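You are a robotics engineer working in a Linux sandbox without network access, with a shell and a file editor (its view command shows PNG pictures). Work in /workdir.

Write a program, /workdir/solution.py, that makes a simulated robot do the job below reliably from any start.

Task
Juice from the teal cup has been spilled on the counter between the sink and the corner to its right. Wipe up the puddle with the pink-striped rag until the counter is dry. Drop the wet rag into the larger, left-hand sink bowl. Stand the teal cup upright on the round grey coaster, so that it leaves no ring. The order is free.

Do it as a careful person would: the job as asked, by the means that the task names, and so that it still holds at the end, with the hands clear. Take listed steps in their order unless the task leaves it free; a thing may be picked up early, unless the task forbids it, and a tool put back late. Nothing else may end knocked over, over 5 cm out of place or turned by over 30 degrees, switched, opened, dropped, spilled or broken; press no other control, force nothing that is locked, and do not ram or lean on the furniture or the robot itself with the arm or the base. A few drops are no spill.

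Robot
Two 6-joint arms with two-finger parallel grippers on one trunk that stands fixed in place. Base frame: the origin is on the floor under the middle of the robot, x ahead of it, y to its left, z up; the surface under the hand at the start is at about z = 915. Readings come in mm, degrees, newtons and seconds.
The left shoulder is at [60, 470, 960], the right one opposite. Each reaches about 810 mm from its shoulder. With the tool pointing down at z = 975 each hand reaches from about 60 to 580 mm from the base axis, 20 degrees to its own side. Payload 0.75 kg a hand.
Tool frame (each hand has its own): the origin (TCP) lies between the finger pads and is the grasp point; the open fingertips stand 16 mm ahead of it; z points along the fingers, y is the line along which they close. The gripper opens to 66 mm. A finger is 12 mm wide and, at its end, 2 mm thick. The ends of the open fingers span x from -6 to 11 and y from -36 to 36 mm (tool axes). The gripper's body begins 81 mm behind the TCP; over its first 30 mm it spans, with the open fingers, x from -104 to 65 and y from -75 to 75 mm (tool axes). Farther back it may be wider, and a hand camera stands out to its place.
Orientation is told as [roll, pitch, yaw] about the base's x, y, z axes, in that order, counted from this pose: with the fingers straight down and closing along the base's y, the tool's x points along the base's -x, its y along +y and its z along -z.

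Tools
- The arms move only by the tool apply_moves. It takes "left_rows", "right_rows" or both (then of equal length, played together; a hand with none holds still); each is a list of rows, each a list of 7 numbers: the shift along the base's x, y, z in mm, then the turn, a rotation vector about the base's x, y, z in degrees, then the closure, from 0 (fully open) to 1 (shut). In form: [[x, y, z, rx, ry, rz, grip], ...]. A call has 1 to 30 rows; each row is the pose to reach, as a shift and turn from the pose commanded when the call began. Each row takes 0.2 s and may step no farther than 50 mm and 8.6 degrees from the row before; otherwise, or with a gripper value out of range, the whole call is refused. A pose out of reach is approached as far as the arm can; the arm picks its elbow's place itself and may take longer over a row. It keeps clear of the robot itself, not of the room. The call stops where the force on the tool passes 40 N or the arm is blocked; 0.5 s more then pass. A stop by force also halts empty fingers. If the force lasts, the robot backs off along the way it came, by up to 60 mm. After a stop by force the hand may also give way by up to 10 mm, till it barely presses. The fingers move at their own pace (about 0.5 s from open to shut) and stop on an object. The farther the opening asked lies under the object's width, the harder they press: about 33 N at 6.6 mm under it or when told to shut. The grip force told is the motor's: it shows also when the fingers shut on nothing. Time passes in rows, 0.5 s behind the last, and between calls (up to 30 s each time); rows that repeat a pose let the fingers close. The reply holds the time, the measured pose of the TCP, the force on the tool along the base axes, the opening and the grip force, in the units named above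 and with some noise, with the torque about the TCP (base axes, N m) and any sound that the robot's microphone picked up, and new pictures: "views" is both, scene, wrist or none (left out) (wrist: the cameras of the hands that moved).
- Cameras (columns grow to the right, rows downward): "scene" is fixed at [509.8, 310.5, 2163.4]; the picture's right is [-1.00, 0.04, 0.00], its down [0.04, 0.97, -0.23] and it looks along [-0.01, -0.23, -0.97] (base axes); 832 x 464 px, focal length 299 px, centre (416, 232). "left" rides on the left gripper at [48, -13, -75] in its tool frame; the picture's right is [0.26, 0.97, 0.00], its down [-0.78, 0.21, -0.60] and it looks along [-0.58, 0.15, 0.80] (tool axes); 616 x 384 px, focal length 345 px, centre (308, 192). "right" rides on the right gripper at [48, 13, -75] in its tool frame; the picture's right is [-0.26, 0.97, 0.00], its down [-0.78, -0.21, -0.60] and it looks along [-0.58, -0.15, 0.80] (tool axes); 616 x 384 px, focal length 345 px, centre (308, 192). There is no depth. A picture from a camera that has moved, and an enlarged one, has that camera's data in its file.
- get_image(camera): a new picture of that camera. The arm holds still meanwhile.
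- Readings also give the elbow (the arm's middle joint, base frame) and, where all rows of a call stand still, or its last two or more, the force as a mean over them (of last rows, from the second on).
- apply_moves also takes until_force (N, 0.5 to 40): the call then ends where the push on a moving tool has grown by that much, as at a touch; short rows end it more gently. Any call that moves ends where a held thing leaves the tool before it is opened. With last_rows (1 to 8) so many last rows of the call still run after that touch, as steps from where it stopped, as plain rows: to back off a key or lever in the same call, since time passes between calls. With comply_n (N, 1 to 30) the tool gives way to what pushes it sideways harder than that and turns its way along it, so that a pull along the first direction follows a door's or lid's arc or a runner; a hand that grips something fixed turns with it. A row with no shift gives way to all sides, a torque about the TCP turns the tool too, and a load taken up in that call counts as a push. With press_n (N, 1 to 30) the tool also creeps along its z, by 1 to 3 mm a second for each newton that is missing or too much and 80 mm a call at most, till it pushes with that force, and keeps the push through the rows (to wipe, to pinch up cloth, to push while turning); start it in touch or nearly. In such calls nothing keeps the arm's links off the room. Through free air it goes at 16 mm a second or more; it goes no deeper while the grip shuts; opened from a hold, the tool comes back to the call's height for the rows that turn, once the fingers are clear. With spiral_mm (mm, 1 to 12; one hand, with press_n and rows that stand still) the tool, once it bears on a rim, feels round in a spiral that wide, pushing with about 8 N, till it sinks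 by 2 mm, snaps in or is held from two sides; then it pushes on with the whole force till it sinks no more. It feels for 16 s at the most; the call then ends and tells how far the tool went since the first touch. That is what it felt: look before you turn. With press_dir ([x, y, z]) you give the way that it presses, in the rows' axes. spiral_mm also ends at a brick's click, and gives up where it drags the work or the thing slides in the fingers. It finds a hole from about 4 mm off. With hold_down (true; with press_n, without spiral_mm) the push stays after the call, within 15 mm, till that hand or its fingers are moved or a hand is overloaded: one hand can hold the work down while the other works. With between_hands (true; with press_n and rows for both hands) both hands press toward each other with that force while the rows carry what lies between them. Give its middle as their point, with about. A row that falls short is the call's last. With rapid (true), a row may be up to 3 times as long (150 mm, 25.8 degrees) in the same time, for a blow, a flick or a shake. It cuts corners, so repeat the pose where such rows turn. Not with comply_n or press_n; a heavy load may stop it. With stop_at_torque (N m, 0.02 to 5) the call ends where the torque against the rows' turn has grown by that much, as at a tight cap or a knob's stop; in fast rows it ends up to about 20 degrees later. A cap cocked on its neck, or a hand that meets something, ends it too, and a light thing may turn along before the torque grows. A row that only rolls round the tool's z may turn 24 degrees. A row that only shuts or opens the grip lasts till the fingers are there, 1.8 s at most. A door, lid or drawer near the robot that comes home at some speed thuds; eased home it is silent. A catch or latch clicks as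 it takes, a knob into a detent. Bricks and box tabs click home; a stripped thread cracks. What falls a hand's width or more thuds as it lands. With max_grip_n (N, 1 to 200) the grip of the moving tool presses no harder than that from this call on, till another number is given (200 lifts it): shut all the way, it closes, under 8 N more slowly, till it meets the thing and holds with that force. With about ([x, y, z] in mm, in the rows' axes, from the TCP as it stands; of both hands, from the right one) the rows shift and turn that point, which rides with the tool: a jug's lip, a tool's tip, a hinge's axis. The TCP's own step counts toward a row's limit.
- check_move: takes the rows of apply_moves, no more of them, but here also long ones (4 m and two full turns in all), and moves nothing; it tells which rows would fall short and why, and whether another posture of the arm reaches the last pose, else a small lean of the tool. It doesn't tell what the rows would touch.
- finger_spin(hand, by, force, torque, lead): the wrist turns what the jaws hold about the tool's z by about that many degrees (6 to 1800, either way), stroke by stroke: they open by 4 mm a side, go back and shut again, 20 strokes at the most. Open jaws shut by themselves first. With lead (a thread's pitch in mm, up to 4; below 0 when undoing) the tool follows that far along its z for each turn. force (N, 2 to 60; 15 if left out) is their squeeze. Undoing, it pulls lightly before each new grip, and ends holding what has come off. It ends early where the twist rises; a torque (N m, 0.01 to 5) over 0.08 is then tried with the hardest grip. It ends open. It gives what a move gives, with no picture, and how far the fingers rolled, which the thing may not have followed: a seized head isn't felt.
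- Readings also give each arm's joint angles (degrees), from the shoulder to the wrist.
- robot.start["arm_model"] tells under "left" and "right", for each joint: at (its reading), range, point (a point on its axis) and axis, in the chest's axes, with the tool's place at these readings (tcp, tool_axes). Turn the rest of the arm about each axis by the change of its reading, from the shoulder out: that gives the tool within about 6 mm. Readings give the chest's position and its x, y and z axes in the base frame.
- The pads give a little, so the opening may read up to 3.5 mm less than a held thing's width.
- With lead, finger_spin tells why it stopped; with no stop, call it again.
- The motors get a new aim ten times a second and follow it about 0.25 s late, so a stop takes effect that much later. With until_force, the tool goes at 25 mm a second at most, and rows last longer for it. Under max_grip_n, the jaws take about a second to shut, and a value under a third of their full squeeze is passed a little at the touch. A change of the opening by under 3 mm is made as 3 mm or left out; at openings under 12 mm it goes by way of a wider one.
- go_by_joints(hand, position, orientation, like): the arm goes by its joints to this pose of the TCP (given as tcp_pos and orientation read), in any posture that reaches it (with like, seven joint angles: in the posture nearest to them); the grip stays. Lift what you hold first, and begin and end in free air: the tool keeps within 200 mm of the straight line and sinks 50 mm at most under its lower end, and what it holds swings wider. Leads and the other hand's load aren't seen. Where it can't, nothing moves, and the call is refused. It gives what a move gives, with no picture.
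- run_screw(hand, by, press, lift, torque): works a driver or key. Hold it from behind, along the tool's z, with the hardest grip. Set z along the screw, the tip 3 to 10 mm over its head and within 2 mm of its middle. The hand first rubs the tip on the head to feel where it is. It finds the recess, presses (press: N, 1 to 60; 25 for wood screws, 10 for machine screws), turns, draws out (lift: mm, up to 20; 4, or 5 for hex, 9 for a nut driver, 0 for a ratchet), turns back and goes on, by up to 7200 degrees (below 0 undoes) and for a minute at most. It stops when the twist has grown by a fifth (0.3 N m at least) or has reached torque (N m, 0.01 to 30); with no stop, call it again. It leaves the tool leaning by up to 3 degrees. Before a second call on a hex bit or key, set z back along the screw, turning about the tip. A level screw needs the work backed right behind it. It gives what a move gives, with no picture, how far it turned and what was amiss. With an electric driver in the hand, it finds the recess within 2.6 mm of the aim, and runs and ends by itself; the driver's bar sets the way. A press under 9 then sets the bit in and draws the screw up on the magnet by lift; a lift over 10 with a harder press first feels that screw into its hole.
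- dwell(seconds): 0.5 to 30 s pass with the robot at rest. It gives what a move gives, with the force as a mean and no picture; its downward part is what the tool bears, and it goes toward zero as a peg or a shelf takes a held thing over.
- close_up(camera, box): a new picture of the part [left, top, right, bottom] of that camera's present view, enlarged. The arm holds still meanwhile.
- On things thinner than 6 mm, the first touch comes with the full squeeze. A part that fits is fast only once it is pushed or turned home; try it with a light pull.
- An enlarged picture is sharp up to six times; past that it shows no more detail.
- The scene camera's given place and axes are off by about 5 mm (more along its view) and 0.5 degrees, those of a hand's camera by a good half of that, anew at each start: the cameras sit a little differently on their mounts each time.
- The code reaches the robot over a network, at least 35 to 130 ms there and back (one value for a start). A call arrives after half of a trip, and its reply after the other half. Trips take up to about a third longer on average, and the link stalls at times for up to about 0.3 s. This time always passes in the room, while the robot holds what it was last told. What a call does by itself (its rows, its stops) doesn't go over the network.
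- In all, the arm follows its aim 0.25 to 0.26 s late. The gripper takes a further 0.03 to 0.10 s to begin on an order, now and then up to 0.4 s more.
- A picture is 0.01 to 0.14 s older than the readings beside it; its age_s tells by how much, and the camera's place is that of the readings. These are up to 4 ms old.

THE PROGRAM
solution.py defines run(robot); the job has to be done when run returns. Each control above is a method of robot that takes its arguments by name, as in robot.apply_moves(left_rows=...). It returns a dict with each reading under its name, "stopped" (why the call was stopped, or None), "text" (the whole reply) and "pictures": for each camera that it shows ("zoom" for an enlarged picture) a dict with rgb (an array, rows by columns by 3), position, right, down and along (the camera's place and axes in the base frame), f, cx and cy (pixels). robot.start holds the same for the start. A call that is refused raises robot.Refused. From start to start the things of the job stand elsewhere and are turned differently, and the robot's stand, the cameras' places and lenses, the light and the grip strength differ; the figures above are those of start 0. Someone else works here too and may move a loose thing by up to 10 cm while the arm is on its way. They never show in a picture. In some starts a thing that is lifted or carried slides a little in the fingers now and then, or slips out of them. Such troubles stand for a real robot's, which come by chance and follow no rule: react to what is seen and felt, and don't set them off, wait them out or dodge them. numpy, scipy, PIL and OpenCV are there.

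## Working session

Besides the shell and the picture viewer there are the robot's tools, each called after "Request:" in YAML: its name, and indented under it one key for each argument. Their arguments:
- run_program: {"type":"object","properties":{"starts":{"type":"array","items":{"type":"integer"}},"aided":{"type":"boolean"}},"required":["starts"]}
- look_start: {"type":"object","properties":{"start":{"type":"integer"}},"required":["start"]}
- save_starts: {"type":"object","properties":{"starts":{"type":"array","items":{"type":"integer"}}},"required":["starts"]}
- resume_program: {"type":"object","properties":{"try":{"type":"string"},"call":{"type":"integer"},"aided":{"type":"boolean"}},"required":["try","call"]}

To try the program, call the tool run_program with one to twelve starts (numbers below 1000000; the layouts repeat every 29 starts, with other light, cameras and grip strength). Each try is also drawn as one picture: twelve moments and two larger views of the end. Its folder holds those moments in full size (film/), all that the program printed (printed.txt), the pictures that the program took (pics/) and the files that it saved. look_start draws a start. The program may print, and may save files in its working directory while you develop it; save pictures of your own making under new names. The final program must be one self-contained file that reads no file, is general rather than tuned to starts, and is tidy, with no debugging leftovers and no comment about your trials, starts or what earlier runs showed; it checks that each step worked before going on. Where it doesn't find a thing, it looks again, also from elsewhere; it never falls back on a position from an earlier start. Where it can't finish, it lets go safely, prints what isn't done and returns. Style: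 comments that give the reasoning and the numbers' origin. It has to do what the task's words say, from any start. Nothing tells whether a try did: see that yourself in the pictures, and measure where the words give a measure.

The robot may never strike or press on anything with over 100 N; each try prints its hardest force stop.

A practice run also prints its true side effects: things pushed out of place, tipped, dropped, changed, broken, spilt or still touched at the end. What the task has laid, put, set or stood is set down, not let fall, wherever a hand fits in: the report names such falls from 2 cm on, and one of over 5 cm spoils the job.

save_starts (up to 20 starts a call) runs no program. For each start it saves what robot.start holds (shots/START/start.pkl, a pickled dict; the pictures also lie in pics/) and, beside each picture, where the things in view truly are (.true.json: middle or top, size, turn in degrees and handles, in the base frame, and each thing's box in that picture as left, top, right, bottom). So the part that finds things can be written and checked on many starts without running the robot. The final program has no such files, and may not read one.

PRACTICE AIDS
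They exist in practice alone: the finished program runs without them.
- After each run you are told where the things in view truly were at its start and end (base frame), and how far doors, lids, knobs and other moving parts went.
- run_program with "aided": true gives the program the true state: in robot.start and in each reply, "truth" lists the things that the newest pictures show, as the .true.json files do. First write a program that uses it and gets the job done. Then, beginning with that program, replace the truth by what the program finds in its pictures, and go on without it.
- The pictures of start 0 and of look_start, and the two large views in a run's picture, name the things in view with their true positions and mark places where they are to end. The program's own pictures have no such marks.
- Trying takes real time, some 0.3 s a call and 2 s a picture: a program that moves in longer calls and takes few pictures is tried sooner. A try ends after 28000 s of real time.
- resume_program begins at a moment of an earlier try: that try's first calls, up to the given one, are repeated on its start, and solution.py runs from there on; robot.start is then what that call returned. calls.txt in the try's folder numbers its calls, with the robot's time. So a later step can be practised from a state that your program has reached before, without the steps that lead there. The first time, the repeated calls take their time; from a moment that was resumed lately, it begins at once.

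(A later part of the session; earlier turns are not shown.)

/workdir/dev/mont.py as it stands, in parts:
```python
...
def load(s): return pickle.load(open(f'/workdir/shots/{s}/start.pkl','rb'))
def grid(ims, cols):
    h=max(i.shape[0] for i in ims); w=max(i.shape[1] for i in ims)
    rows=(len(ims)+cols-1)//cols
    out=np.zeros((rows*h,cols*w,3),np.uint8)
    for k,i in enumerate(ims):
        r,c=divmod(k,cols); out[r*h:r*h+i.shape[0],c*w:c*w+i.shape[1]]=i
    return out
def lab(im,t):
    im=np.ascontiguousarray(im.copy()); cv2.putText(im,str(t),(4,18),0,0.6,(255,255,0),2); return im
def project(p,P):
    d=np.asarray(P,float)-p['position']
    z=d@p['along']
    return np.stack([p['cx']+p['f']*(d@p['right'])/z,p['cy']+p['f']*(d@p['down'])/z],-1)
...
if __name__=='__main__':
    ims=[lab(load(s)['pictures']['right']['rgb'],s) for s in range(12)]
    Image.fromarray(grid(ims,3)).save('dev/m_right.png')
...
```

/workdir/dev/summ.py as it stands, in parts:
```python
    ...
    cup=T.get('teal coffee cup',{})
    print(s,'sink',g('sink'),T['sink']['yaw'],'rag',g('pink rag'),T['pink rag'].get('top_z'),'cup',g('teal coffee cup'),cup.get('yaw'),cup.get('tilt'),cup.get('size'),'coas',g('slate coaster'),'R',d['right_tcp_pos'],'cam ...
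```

View /workdir/dev/m_right.png

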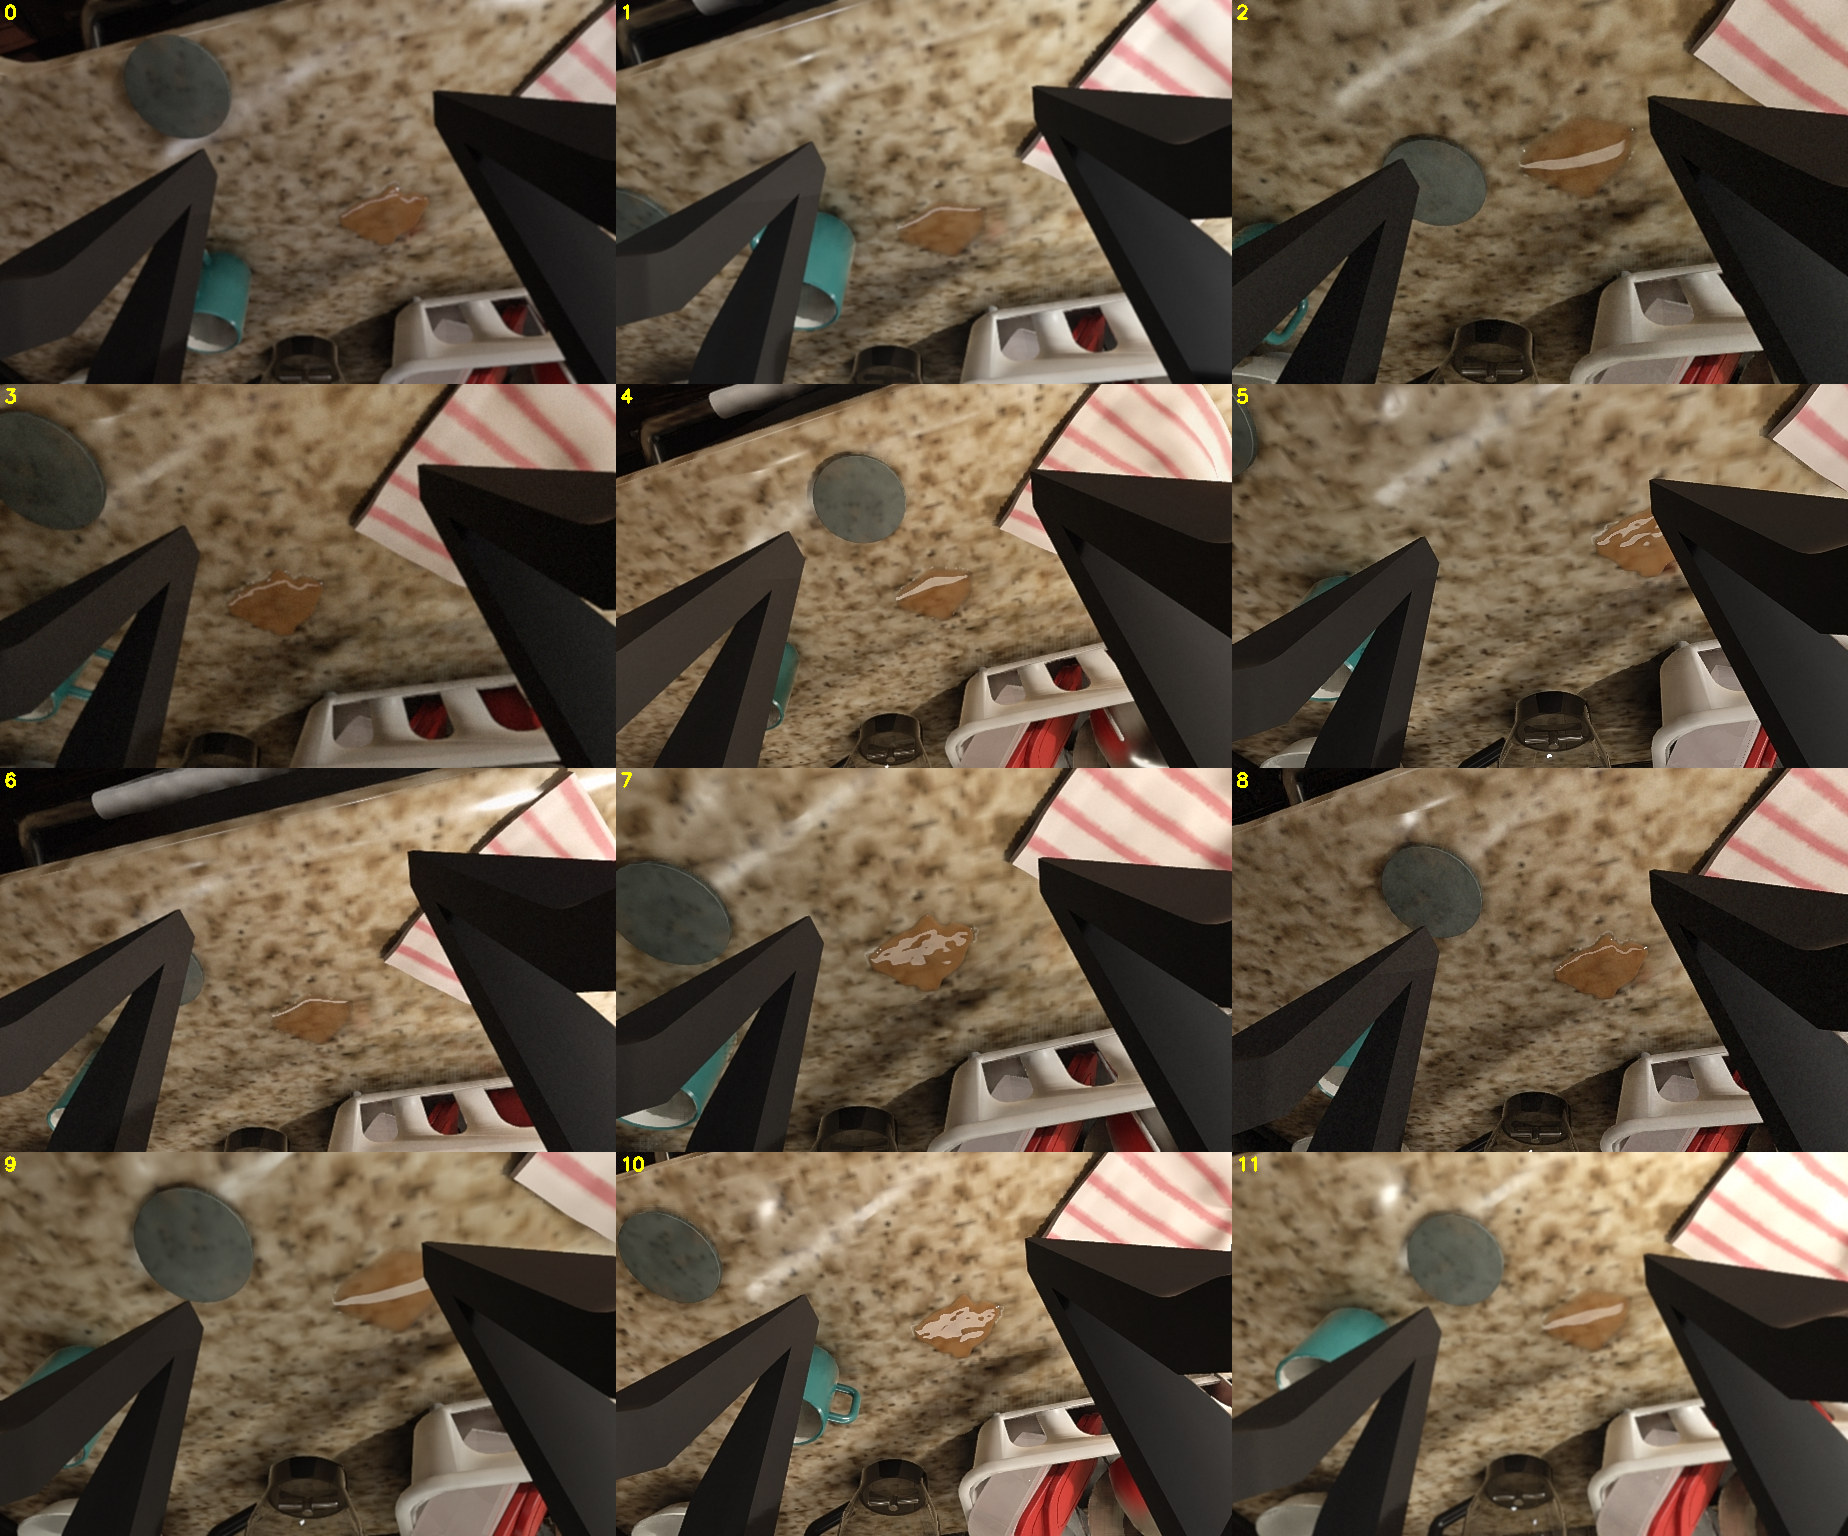

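View /workdir/dev/m_scene.png

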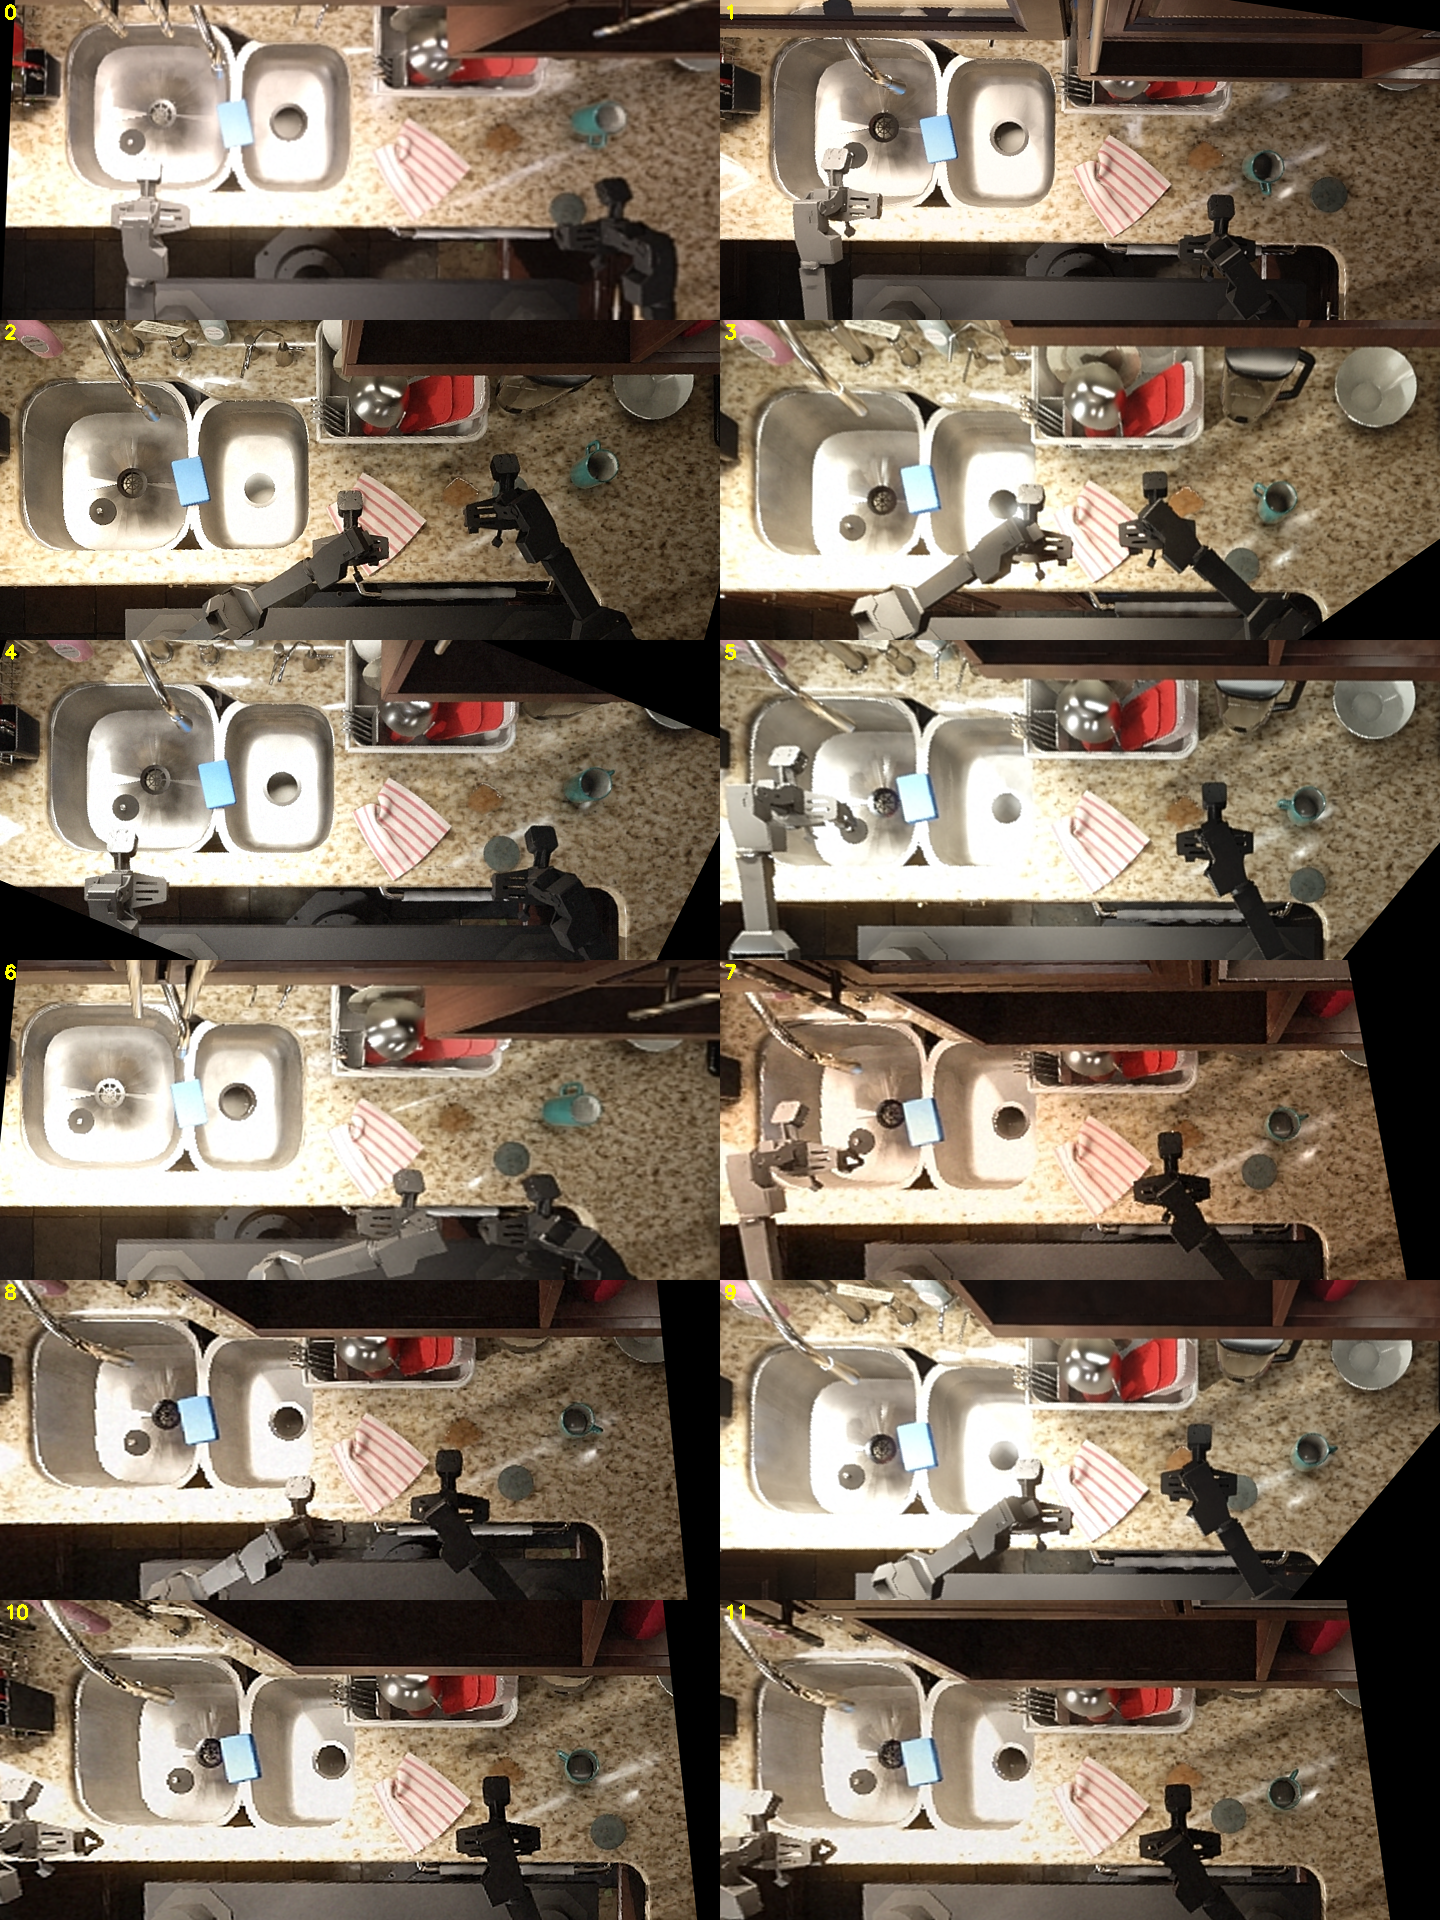

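```bash
cd /workdir; cat > dev/lib0.py <<'E'
import numpy as np, cv2, pickle, time
from scipy.spatial.transform import Rotation as Rot
np.set_printoptions(precision=1, suppress=True, linewidth=160)
R0=np.diag([-1.,1,-1])
def rpy(r,p,y): return Rot.from_euler('xyz',[r,p,y],degrees=True).as_matrix()@R0
def rotv(v): return Rot.from_rotvec(np.asarray(v,float),degrees=True).as_matrix()
def tool(yaw=0,lean=0,toward=0):
    a=np.radians(toward)
    return rotv(lean*np.array([np.sin(a),-np.cos(a),0]))@rpy(0,0,yaw)
def project(p,P):
    d=np.asarray(P,float)-p['position']; z=d@p['along']
    return np.stack([p['cx']+p['f']*(d@p['right'])/z,p['cy']+p['f']*(d@p['down'])/z],-1)
class Bot:
    def __init__(s,robot):
        s.r=robot; s.last=robot.start; s.log=[]; s.scene=robot.start.get('pictures',{}).get('scene')
        s.grip={h:(0. if s.last[h+'_opening']>60 else 1.) for h in('left','right')}
    def call(s,name,**k):
        t=time.time(); o=getattr(s.r,name)(**k)
        if 'left_tcp_pos' in o: s.last=o
        s.log.append((name,k,o)); s.dt=time.time()-t
        return o
    def pose(s,h): return np.array(s.last[h+'_tcp_pos'],float), rpy(*s.last[h+'_orientation'])
    def rows(s,h,p,R,grip,step,turn=7):
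        p0,Rm=s.pose(h)
        d=np.zeros(3) if p is None else np.asarray(p,float)-p0
        w=np.zeros(3) if R is None else Rot.from_matrix(R@Rm.T).as_rotvec(degrees=True)
        n=int(max(1,np.ceil(np.linalg.norm(d)/step),np.ceil(np.linalg.norm(w)/turn)))
        if grip is not None: s.grip[h]=grip
        return [[*(d*k/n),*(w*k/n),s.grip[h]] for k in range(1,n+1)]
    def go(s,h,p=None,R=None,grip=None,step=35,hold=0,**k):
        rows=s.rows(h,p,R,grip,step); rows+= [rows[-1]]*hold
        o=s.call('apply_moves',**{h+'_rows':[[float(x) for x in r] for r in rows]},**k)
        s.rep(h,p); return o
    def rep(s,h,p=None):
        o=s.last
        print(len(s.log),'t',o['t'],'real %.1f'%s.dt,h,'tgt',None if p is None else np.array(p),'at',o[h+'_tcp_pos'],o[h+'_orientation'],'F',o[h+'_force'],'open',o[h+'_opening'],o[h+'_grip_force'],'stop',o['stopped'])
    def zoom(s,pts,mag=None):
        uv=project(s.scene,pts); lo=uv.min(0); hi=uv.max(0)
        box=[int(max(0,lo[0])),int(max(0,lo[1])),int(min(832,hi[0]+1)),int(min(464,hi[1]+1))]
        o=s.call('close_up',camera='scene',box=box); z=o['pictures']['zoom']; print('zoom',box,z['rgb'].shape,z['f'],z['cx'],z['cy'],'real %.1f'%s.dt); return o
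    def save(s): pickle.dump(s.log,open('log.pkl','wb'))
def thing(o,n):
    tr=o['truth']
    if isinstance(tr,dict): tr=tr['things']
    for t in tr:
        if t['name']==n: return t
def box(c,r,z=915): return [[c[0]+a*r,c[1]+b*r,z] for a in(-1,1) for b in(-1,1)]
E
cat dev/lib0.py > solution.py; cat >> solution.py <<'E'
def run(robot):
    b=Bot(robot)
    try:
        st=robot.start
        print(type(st['truth']), st['truth'])
        cup=np.array(thing(st,'teal coffee cup')['centre']); rag=np.array(thing(st,'pink rag')['centre']); co=np.array(thing(st,'slate coaster')['centre'])
        b.go('left',[200,470,1130],tool(0))
        b.go('right',[60,-200,1130],tool(60))
        print(b.last['text'])
        o=b.call('get_image',camera='scene'); print(o['text']); print(o.keys())
        o=b.zoom(box(rag,150)); print(o['text']); print(o.keys())
        b.zoom(box(cup,100))
        b.zoom(box(rag+[90,-220,0],100))
        b.zoom([[200,-750,915],[700,-750,915],[200,100,915],[700,100,915]])
        b.go('right',[cup[0]-100,cup[1],1130],tool(0),views='wrist')
        b.go('right',[cup[0]-37,cup[1],1060],tool(0),views='wrist')
        b.go('right',[cup[0]-37,cup[1],1060],tool(0),views='wrist')
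        b.go('right',[cup[0]-37,cup[1],1060],tool(60),views='wrist')
        b.go('right',[co[0]-50,co[1],1060],tool(0),views='wrist')
        b.go('right',[rag[0]-20,rag[1]-220,1060],tool(0),views='wrist')
        b.go('right',[rag[0],rag[1]-50,1050],tool(50,20,50),views='wrist')
        b.go('right',[rag[0]+30,rag[1]+10,1000],tool(50,20,50),views='both')
    finally:
        b.save()
E
```

```text
(no output)
```

Request:
run_program:
  starts: [1]
  aided: true

```text
start 1: the program ran to its end; ended at 20 s after 15 calls; force stops 0; side effects: none; picture: runs/004_start1/film.png
truly, at the start (base frame, mm): pink rag middle [439.0, -91.0, 922.0], its own corners [[476.0, 24.0, 920.0], [563.0, -69.0, 918.0], [442.0, -226.0, 919.0], [307.0, -80.0, 919.0]], 86% lying open; sink middle [593.0, 584.0, 775.0], turned -90.0 degrees; teal coffee cup middle [471.0, -442.0, 958.0], turned -169.0 degrees; slate coaster middle [419.0, -622.0, 918.0], turned -104.0 degrees; blue sponge middle [550.0, 363.0, 889.0]; swivel spout middle [796.0, 462.0, 1137.0], turned to 0.0 degrees (shut -49.0, open 21.0); frosted food box middle [710.0, -278.0, 1005.0], turned -90.0 degrees; long red box lid middle [710.0, -234.0, 1005.0], turned -90.0 degrees; red box lid middle [705.0, -210.0, 991.0], turned -90.0 degrees; fork middle [638.0, 798.0, 1026.0], turned -90.0 degrees; fork middle [653.0, 799.0, 1025.0], turned -90.0 degrees; red beaker middle [686.0, -101.0, 968.0], turned -92.0 degrees; fork middle [623.0, 827.0, 1024.0], turned 90.0 degrees; tea towel middle [260.0, -304.0, 667.0], its own corners [[247.0, -116.0, 495.0], [253.0, -473.0, 489.0], [277.0, -489.0, 543.0], [273.0, -131.0, 536.0]], 6% lying open; small steel bowl middle [722.0, -108.0,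 1039.0], turned -67.0 degrees
truly, at the end (base frame, mm): pink rag middle [439.0, -91.0, 922.0], its own corners [[476.0, 24.0, 920.0], [563.0, -69.0, 918.0], [442.0, -226.0, 919.0], [307.0, -80.0, 919.0]], 86% lying open; sink middle [593.0, 584.0, 775.0], turned -90.0 degrees; teal coffee cup middle [471.0, -442.0, 958.0], turned -169.0 degrees; slate coaster middle [419.0, -622.0, 918.0], turned -104.0 degrees; dessert spoon middle [648.0, 16.0, 1008.0], turned 92.0 degrees; dessert spoon middle [662.0, 16.0, 1008.0], turned 93.0 degrees; red beaker middle [686.0, -101.0, 968.0], turned -92.0 degrees; dessert spoon middle [677.0, 16.0, 1008.0], turned 93.0 degrees; dessert spoon middle [691.0, 16.0, 1008.0], turned 94.0 degrees; small steel bowl middle [722.0, -108.0, 1039.0], turned -67.0 degrees; red box lid middle [705.0, -210.0, 991.0], turned -90.0 degrees; long red box lid middle [710.0, -234.0, 1005.0], turned -90.0 degrees; white dish rack middle [750.0, -150.0, 978.0], turned -90.0 degrees; frosted food box middle [710.0, -278.0, 1005.0], turned -90.0 degrees; cream plate middle [789.0, -98.0, 1036.0], turned -90.0 degrees; blue sponge middle [550.0, 363.0, 889.0]
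truly, parts that move: swivel spout turns from -49 (shut) to 21 (open) degrees: 0 at the start, 0 to 0 on the way, 0 at the end; blender beater turns from 0 (shut) to 360 (open) degrees: 0 at the start, 0 to 0 on the way, 0 at the end
.1, -0.3, 0.1] F [6.8, -1.9, 7.2] open 65.9 0.1 stop None
2 t 4.1 real 4.2 right tgt [  60 -200 1130] at [59.4, -201.3, 1132.0] [0.3, -0.2, 59.4] F [0.4, -9.3, -10.3] open 65.9 0.1 stop None
t: 4.1
left_tcp_pos: [203.2, 469.4, 1135.9]
left_orientation: [-0.1, -0.2, 0.0]
left_force: [7.9, -1.1, 7.7]
left_torque: [0.1, -0.31, 0.08]
left_opening: 65.9
left_grip_force: 0.2
left_joint angles: [0.1, -38.3, 0.0, 108.2, 0.1, 109.9, 0.2]
left_elbow: [-78.9, 470.0, 1232.0]
right_tcp_pos: [59.4, -201.3, 1132.0]
right_orientation: [0.3, -0.2, 59.4]
right_force: [0.4, -9.3, -10.3]
right_torque: [0.46, -0.02, 0.01]
right_opening: 65.9
right_grip_force: 0.1
right_joint angles: [90.0, -15.9, 0.0, 93.0, 0.2, 102.5, 30.6]
right_elbow: [60.3, -495.1, 1265.1]
right joints allow a turn about the tool's z of: [140.0, -200.0]
chest position: [0.0, 0.1, 960.0]
chest axes: [[1.0, 0.0, 0.0], [0.0, 1.0, 0.0], [0.0, 0.0, 1.0]]
taken
dict_keys(['stopped', 'text', 'taken', 'truth', 'pictures'])
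zoom [310, 188, 448, 327] (464, 832, 3) 1784.4 539.5 146.9 real 0.7
3.34 times; it has an f, cx and cy of its own
dict_keys(['stopped', 'text', '3.34 times; it has an f, cx and cy of its own', 'truth', 'pictures'])
zoom [193, 244, 285, 338] (464, 832, 3) 2638.6 1289.7 -59.2 real 0.6
zoom [249, 259, 342, 354] (464, 832, 3) 2610.8 1004.5 -131.9 real 0.7
zoom [102, 150, 472, 404] (464, 832, 3) 976.5 651.7 149.8 real 0.7
8 t 7.5 real 5.8 right tgt [ 371. -442. 1130.] at [366.7, -439.5, 1128.5] [0.2, 0.2, 0.7] F [-10.4, 0.5, -7.4] open 65.9 0.1 stop None
9 t 8.7 real 2.6 right tgt [ 434. -442. 1060.] at [434.9, -443.8, 1062.5] [0.2, 0.4, 0.1] F [-11.9, -0.3, -5.5] open 65.9 0.0 stop None
10 t 9.5 real 1.9 right tgt [ 434. -442. 1060.] at [437.9, -443.9, 1059.7] [0.0, -0.2, -0.4] F [5.3, 0.2, 6.7] open 65.9 0.0 stop None
11 t 11.9 real 5.0 right tgt [ 434. -442. 1060.] at [435.6, -439.1, 1055.2] [0.7, -0.4, 60.0] F [8.8, 1.4, 4.2] open 65.9 0.1 stop None
12 t 14.2 real 5.0 right tgt [ 369. -622. 1060.] at [367.8, -621.6, 1057.1] [-0.1, 1.0, 0.8] F [11.7, -5.3, 4.6] open 65.9 0.0 stop None
13 t 16.8 real 5.5 right tgt [ 419. -311. 1060.] at [416.5, -312.3, 1063.2] [-1.0, -0.5, -0.5] F [-7.7, -3.8, -3.4] open 65.9 0.0 stop None
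14 t 19.0 real 4.6 right tgt [ 439. -141. 1050.] at [438.3, -146.1, 1048.4] [0.6, -19.4, 49.1] F [-11.8, -9.4, -4.6] open 65.9 0.2 stop None
15 t 20.4 real 3.4 right tgt [ 469.  -81. 1000.] at [470.9, -77.4, 1002.6] [-0.2, -20.3, 50.5] F [-1.8, -3.4, 1.5] open 65.9 0.1 stop None
```

```bash
cd /workdir; ls runs/004_start1 runs/004_start1/pics; cat runs/004_start1/calls.txt | cut -c1-200 | head -5; head -c 1500 runs/004_start1/printed.txt; cat > dev/show.py <<'E'
import sys, glob
sys.path.insert(0,'/workdir/dev')
from mont import *
import os
out=sys.argv[1]; cols=int(sys.argv[2]); sc=float(sys.argv[3])
ims=[]
for f in sys.argv[4:]:
    im=np.array(Image.open(f).convert('RGB'))
    if sc!=1: im=cv2.resize(im,None,fx=sc,fy=sc,interpolation=cv2.INTER_AREA)
    ims.append(lab(im,os.path.basename(f)[:-4]))
Image.fromarray(grid(ims,cols)).save(out)
E
python3 dev/show.py dev/a.png 2 1 runs/004_start1/pics/*zoom*.png;  python3 dev/show.py dev/b.png 3 1 runs/004_start1/pics/*right.png
```

```text
runs/004_start1:
calls.txt
film
film.png
log.pkl
pics
printed.txt
solution.py

runs/004_start1/pics:
000_left.json
000_left.png
000_right.json
000_right.png
000_scene.json
000_scene.png
003_scene.json
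003_scene.png
004_zoom.json
004_zoom.png
005_zoom.json
005_zoom.png
006_zoom.json
006_zoom.png
007_zoom.json
007_zoom.png
008_right.json
008_right.png
009_right.json
009_right.png
010_right.json
010_right.png
012_right.json
012_right.png
013_right.json
013_right.png
014_right.json
014_right.png
016_right.json
016_right.png
017_right.json
017_right.png
017_scene.json
017_scene.png
1 1.8 s apply_moves
2 4.1 s apply_moves
3 4.2 s get_image
4 4.3 s close_up
5 4.4 s close_up
<class 'list'> [{'name': 'pink rag', 'centre': [439.0, -91.0, 922.0], 'corners': [[563.0, -69.0, 918.0], [476.0, 24.0, 920.0], [307.0, -80.0, 919.0], [442.0, -226.0, 919.0]], 'top_z': 945.0, 'own_corners': [[476.0, 24.0, 920.0], [563.0, -69.0, 918.0], [442.0, -226.0, 919.0], [307.0, -80.0, 919.0]], 'lies_open': 0.86}, {'name': 'sink', 'centre': [593.0, 584.0, 775.0], 'size': [423.0, 438.0, 200.0], 'yaw': -90.0, 'tilt': 0, 'foot_top_z': [675.0, 875.0]}, {'name': 'teal coffee cup', 'centre': [471.0, -442.0, 958.0], 'size': [110.0, 74.0, 85.0], 'yaw': -169.0, 'tilt': 0, 'foot_top_z': [915.0, 1000.0], 'handles': [[424.0, -451.0, 960.0]]}, {'name': 'slate coaster', 'centre': [419.0, -622.0, 918.0], 'size': [90.0, 90.0, 6.0], 'yaw': -104.0, 'tilt': 0, 'foot_top_z': [915.0, 921.0]}, {'name': 'blue sponge', 'centre': [550.0, 363.0, 889.0], 'corners': [[612.0, 340.0, 891.0], [597.0, 409.0, 890.0], [488.0, 386.0, 887.0], [503.0, 317.0, 888.0]], 'top_z': 903.0}, {'name': 'swivel spout', 'centre': [796.0, 462.0, 1137.0], 'handles': [[651.0, 397.0, 1130.0]], 'moves': 'turns', 'axis': [0.0, 0.0, 1.0], 'pivot': [875.0, 497.0, 915.0], 'now': 0.0, 'shut_open': [-49.0, 21.0]}, {'name': 'frosted food box', 'centre': [710.0, -278.0, 1005.0], 'size': [170.0, 110.0, 50.0], 'yaw': -90.0, 'tilt': 50, 'foot_top_z': [924.0, 1087.0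]}, {'name': 'long red box lid', 'centre': [710.0, -234.0, 1005.0], 'size': [190.0, 120.0, 8.0], 'yaw': -90.0, 'tilt': 47, 'foot_top_z': [933.0, 1078.0]}, {'name': 'red box l
```

View /workdir/dev/a.png

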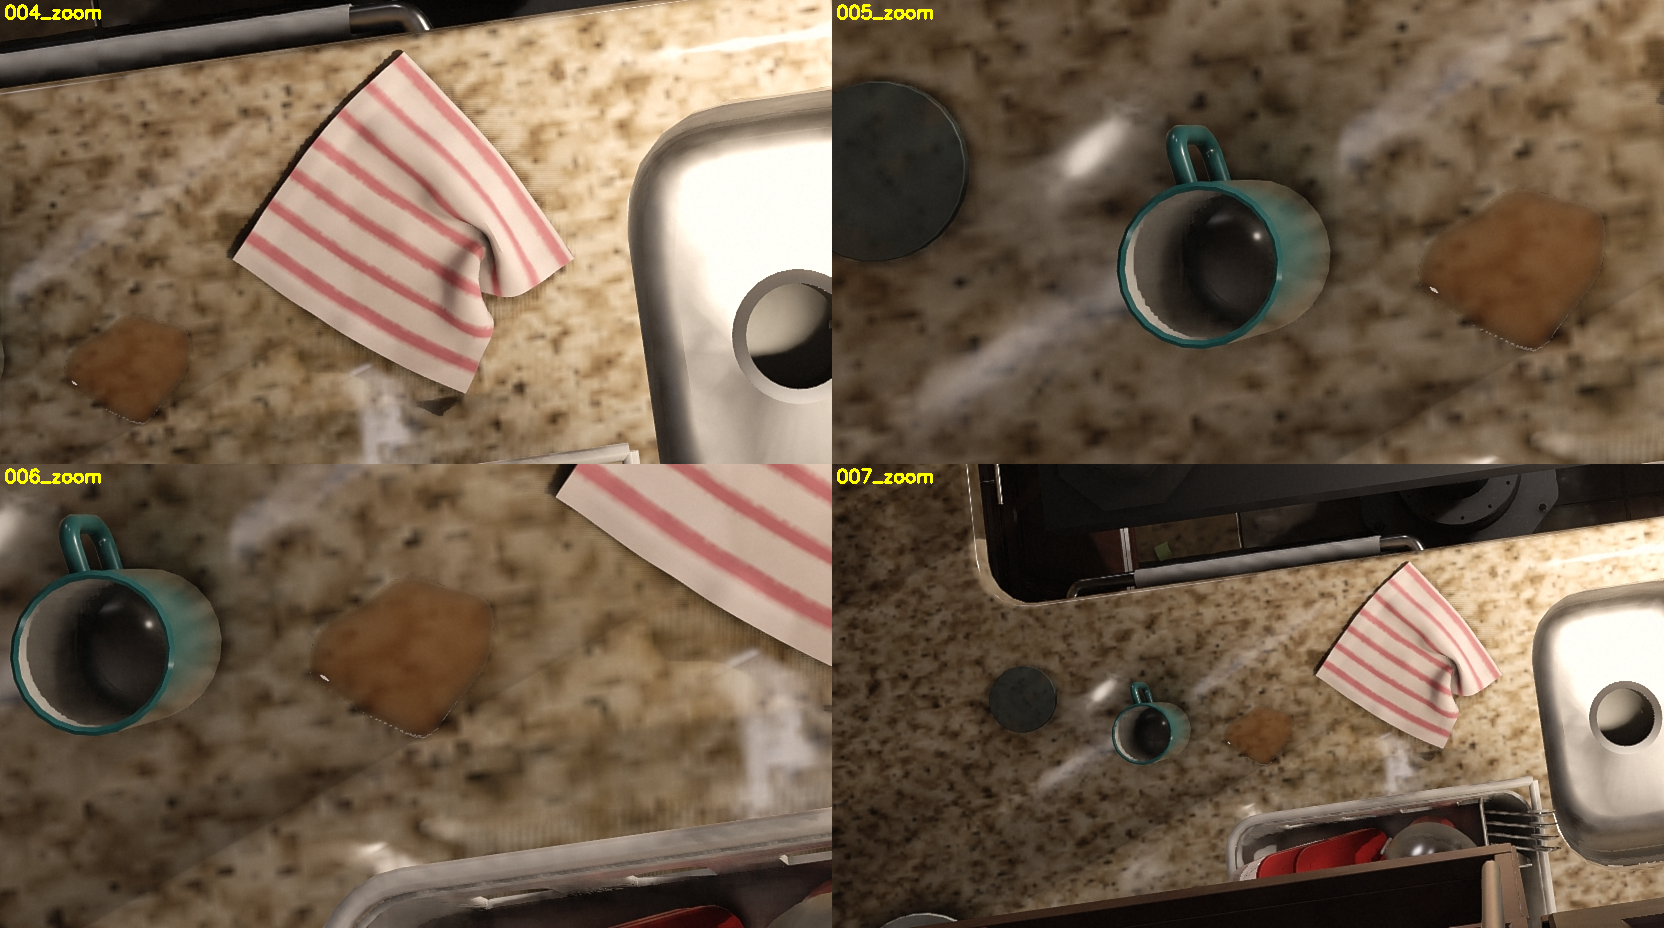

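View /workdir/dev/b.png

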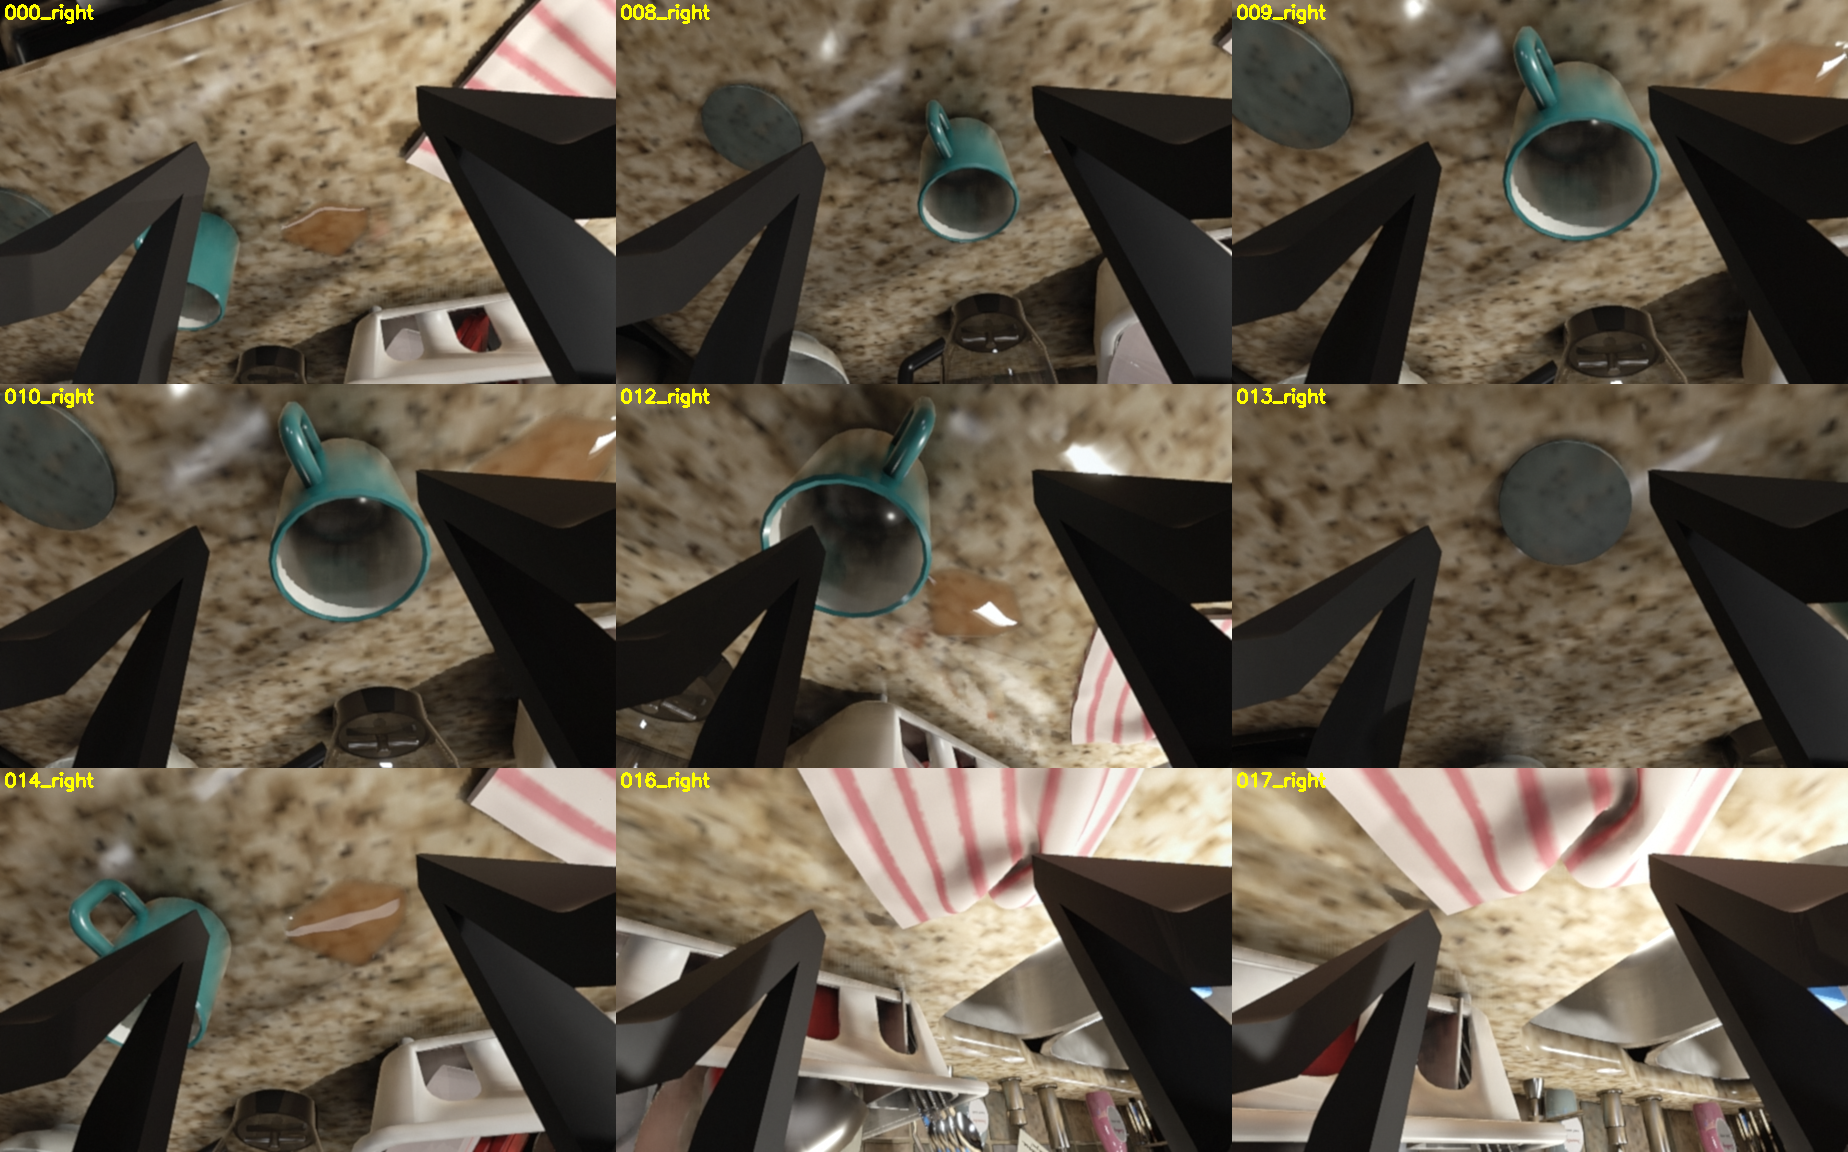

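```bash
cd /workdir; cat > dev/reg.py <<'E'
import sys; sys.path.insert(0,'/workdir/dev')
from lib0 import *
from scipy.optimize import least_squares
from PIL import Image
RES=1.5; X0,Y0=800,300; NX,NY=440,760
def gridxy():
    return np.meshgrid(X0-RES*np.arange(NX),Y0-RES*np.arange(NY),indexing='ij')
def ortho(p,z=915,mask=None):
    X,Y=gridxy(); P=np.stack([X,Y,np.full_like(X,z)],-1)
    d=(P-p['position'])@p['along']
    uv=(project(p,P)-.5).astype(np.float32)
    uv[d<20]=-9
    im=cv2.remap(p['rgb'],uv[...,0],uv[...,1],cv2.INTER_LINEAR)
    m=np.ones(p['rgb'].shape[:2],np.uint8) if mask is None else mask.astype(np.uint8)
    ok=cv2.remap(m,uv[...,0],uv[...,1],cv2.INTER_NEAREST)>0
    return im,ok
def band(im,ok):
    g=np.log(im.astype(np.float32).mean(2)+8); w=ok.astype(np.float32)
    f=lambda s: cv2.GaussianBlur(g*w,(0,0),s)/(cv2.GaussianBlur(w,(0,0),s)+1e-6)
    return np.clip(f(1.0)-f(5),-.3,.3)*w
def moved(p,x):
    q=dict(p); R=rotv(x[3:]); q['position']=p['position']+x[:3]
    for k in('right','down','along'): q[k]=R@p[k]
    return q
def register(p,ref,refok,verbose=False):
    x=np.zeros(6)
    mask=cv2.erode((cv2.GaussianBlur(p['rgb'].max(2),(0,0),2)>0).astype(np.uint8),np.ones((5,5)))
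    for S in (32,6):
        q=moved(p,x); im,ok=ortho(q,mask=mask); b=band(im,ok)
        X,Y=gridxy(); ok&=np.hypot(X-q['position'][0],Y-q['position'][1])<2*(q['position'][2]-915)
        H=14; UV=[];PW=[]
        for i in range(H+S,NX-H-S,10):
            for j in range(H+S,NY-H-S,10):
                if not ok[i-H:i+H,j-H:j+H].all(): continue
                t=b[i-H:i+H,j-H:j+H]
                r=cv2.matchTemplate(ref[i-H-S:i+H+S,j-H-S:j+H+S],t,cv2.TM_CCOEFF_NORMED)
                _,mx,_,(dj,di)=cv2.minMaxLoc(r)
                if mx<.6 or not(0<di<2*S and 0<dj<2*S): continue
                par=lambda a,c,e:(a-e)/(2*(a-2*c+e))
                fi=di+par(*r[di-1:di+2,dj])-S; fj=dj+par(*r[di,dj-1:dj+2])-S
                UV.append(project(q,[X0-RES*(i-.5),Y0-RES*(j-.5),915])); PW.append([X0-RES*(i-.5+fi),Y0-RES*(j-.5+fj),915])
        UV=np.array(UV);PW=np.array(PW)
        if len(UV)<8: return None,len(UV),0,0
        Hm,inl=cv2.findHomography(UV,PW[:,:2],cv2.RANSAC,2.5); inl=inl.ravel()>0
        f=lambda x:(project(moved(p,x),PW[inl])-UV[inl]).ravel()
        s=least_squares(f,x,loss='soft_l1'); x=s.x
    return x,len(UV),inl.sum(),np.sqrt(np.mean(s.fun**2))
if __name__=='__main__':
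    L=pickle.load(open(sys.argv[1],'rb'))
    z=L[6][2]['pictures']['zoom']; im,ok=ortho(z); ref=band(im,ok); Image.fromarray(im).save('/workdir/dev/a.png')
    for k,(n,a,o) in enumerate(L):
        p=o.get('pictures',{}).get('right')
        if p is None: continue
        t=time.time(); x,n,ni,e=register(p,ref,ok)
        if x is None: print(k,'fail',n); continue
        tcp=np.array(o['right_tcp_pos']); q=moved(p,x)
        t2=q['position']+rotv(x[3:])@(tcp-p['position'])
        print(k+1,'cam shift',x[:3],'rot',x[3:],'tcp shift',t2-tcp,n,ni,'%.2f px %.2fs'%(e,time.time()-t))
    z=L[4][2]['pictures']['zoom']
    def back(p,u,v,z):
        d=p['along']+p['right']*(u-p['cx'])/p['f']+p['down']*(v-p['cy'])/p['f']; return p['position']+d*(z-p['position'][2])/d[2]
    print('cup',back(z,1201-832,265,1000),'coaster',back(z,877-832,172,921))
E
python3 dev/reg.py runs/004_start1/log.pkl
```

```text
8 cam shift [-2.3  6.2  0.8] rot [-1.2  0.  -1.2] tcp shift [-2.6  3.7  1. ] 292 279 0.47 px 0.41s
9 cam shift [-3.5  4.7  1.9] rot [-1.1 -0.1 -1. ] tcp shift [-3.6  2.4  2.1] 143 137 0.63 px 0.27s
10 cam shift [-3.2  4.1  1.4] rot [-1.  -0.1 -1. ] tcp shift [-3.3  1.9  1.8] 142 137 0.65 px 0.26s
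11 cam shift [-3.5  2.9  2.9] rot [-1.   0.2 -1. ] tcp shift [-3.1  1.   2.1] 127 109 0.58 px 0.26s
12 cam shift [-3.7  6.1  1.9] rot [-1.   0.5 -0.9] tcp shift [-4.6  4.   1.6] 317 306 0.36 px 0.24s
13 cam shift [-0.8  4.7  0.6] rot [-1.1 -0.4 -1.1] tcp shift [-0.5  2.3  1.3] 173 162 0.48 px 0.27s
14 cam shift [-5.7  8.   2.3] rot [-1.6 -0.7 -1.8] tcp shift [-3.5  4.7  1.7] 115 97 0.77 px 0.19s
15 cam shift [-5.5  7.1 -3.2] rot [-1.1 -1.8 -1.9] tcp shift [-2.3  4.2 -2.4] 55 45 1.21 px 0.13s
cup [ 484.1 -437.8 1000. ] coaster [ 414.8 -618.9  921. ]
```

```bash
cd /workdir; cat dev/lib0.py > solution.py; cat >> solution.py <<'E'
def still(b,h,n,grip=None,**k):
    if grip is not None: b.grip[h]=grip
    o=b.call('apply_moves',**{h+'_rows':[[0,0,0,0,0,0,b.grip[h]]]*n},**k); b.rep(h); return o
def rel(b,h,rows,**k):
    o=b.call('apply_moves',**{h+'_rows':[[float(x) for x in r]+[0,0,0,b.grip[h]] for r in rows]},**k); b.rep(h); return o
def run(robot):
    b=Bot(robot)
    try:
        st=robot.start
        c=thing(st,'teal coffee cup'); a=np.radians(c['yaw']); hd=np.array([np.cos(a),np.sin(a),0])
        cup=np.array(c['centre'])-18*hd; rag=np.array(thing(st,'pink rag')['centre']); co=np.array(thing(st,'slate coaster')['centre'])
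        b.go('left',[300,400,1130],tool(-60))
        side=np.array([0,1.,0]); side*= -np.sign(side@hd)
        g=cup+35*side
        b.go('right',[g[0],g[1],1050],tool(0),grip=.3,views='wrist')
        b.go('right',[g[0],g[1],986],tool(0),step=15,views='wrist')
        still(b,'right',4,1,views='wrist')
        rel(b,'right',[[0,0,8],[0,0,16],[0,0,24]],views='wrist')
        g=co+35*side
        b.go('right',[g[0],g[1],1008],tool(0),step=20,views='wrist')
        print(thing(b.last,'teal coffee cup'))
        b.go('right',[g[0],g[1],998],tool(0),step=5)
        o=still(b,'right',10,press_n=3,views='wrist'); print(o['text'])
        print(thing(b.last,'teal coffee cup'))
        still(b,'right',3,.5,views='wrist')
        rel(b,'right',[[0,0,20],[0,0,40],[0,0,70]],views='wrist')
        print(thing(b.last,'teal coffee cup'))
        p=rag+[16,31,0]; R=tool(45,10,45)
        b.go('right',[p[0],p[1],1050],R,grip=0)
        b.go('right',[p[0],p[1],945],R,step=20,views='wrist')
        still(b,'right',10,press_n=4,views='wrist')
        still(b,'right',6,1,press_n=4,views='wrist')
        b.go('right',[p[0]-30,p[1]-30,1120],R,step=25,views='wrist')
        print(thing(b.last,'pink rag'))
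        b.go('left',[330,170,1060],tool(-90,50,-90),views='both')
        pu=rag+[82,-215,0]
        b.zoom(box(pu,130))
        R=tool(20,10,20)
        b.go('right',[pu[0],pu[1],1100],R,views='wrist')
        b.go('right',[pu[0],pu[1],955],R,step=20,views='wrist')
        b.call('get_image',camera='left')
        still(b,'right',10,press_n=4,views='wrist')
        print(thing(b.last,'pink rag'))
        b.go('right',[pu[0],pu[1],1100],R,step=25)
        b.go('right',[pu[0]-150,pu[1]+120,1130],R)
        b.zoom(box(pu,130))
        b.call('get_image',camera='left')
    finally:
        b.save()
E
```

```text
(no output)
```

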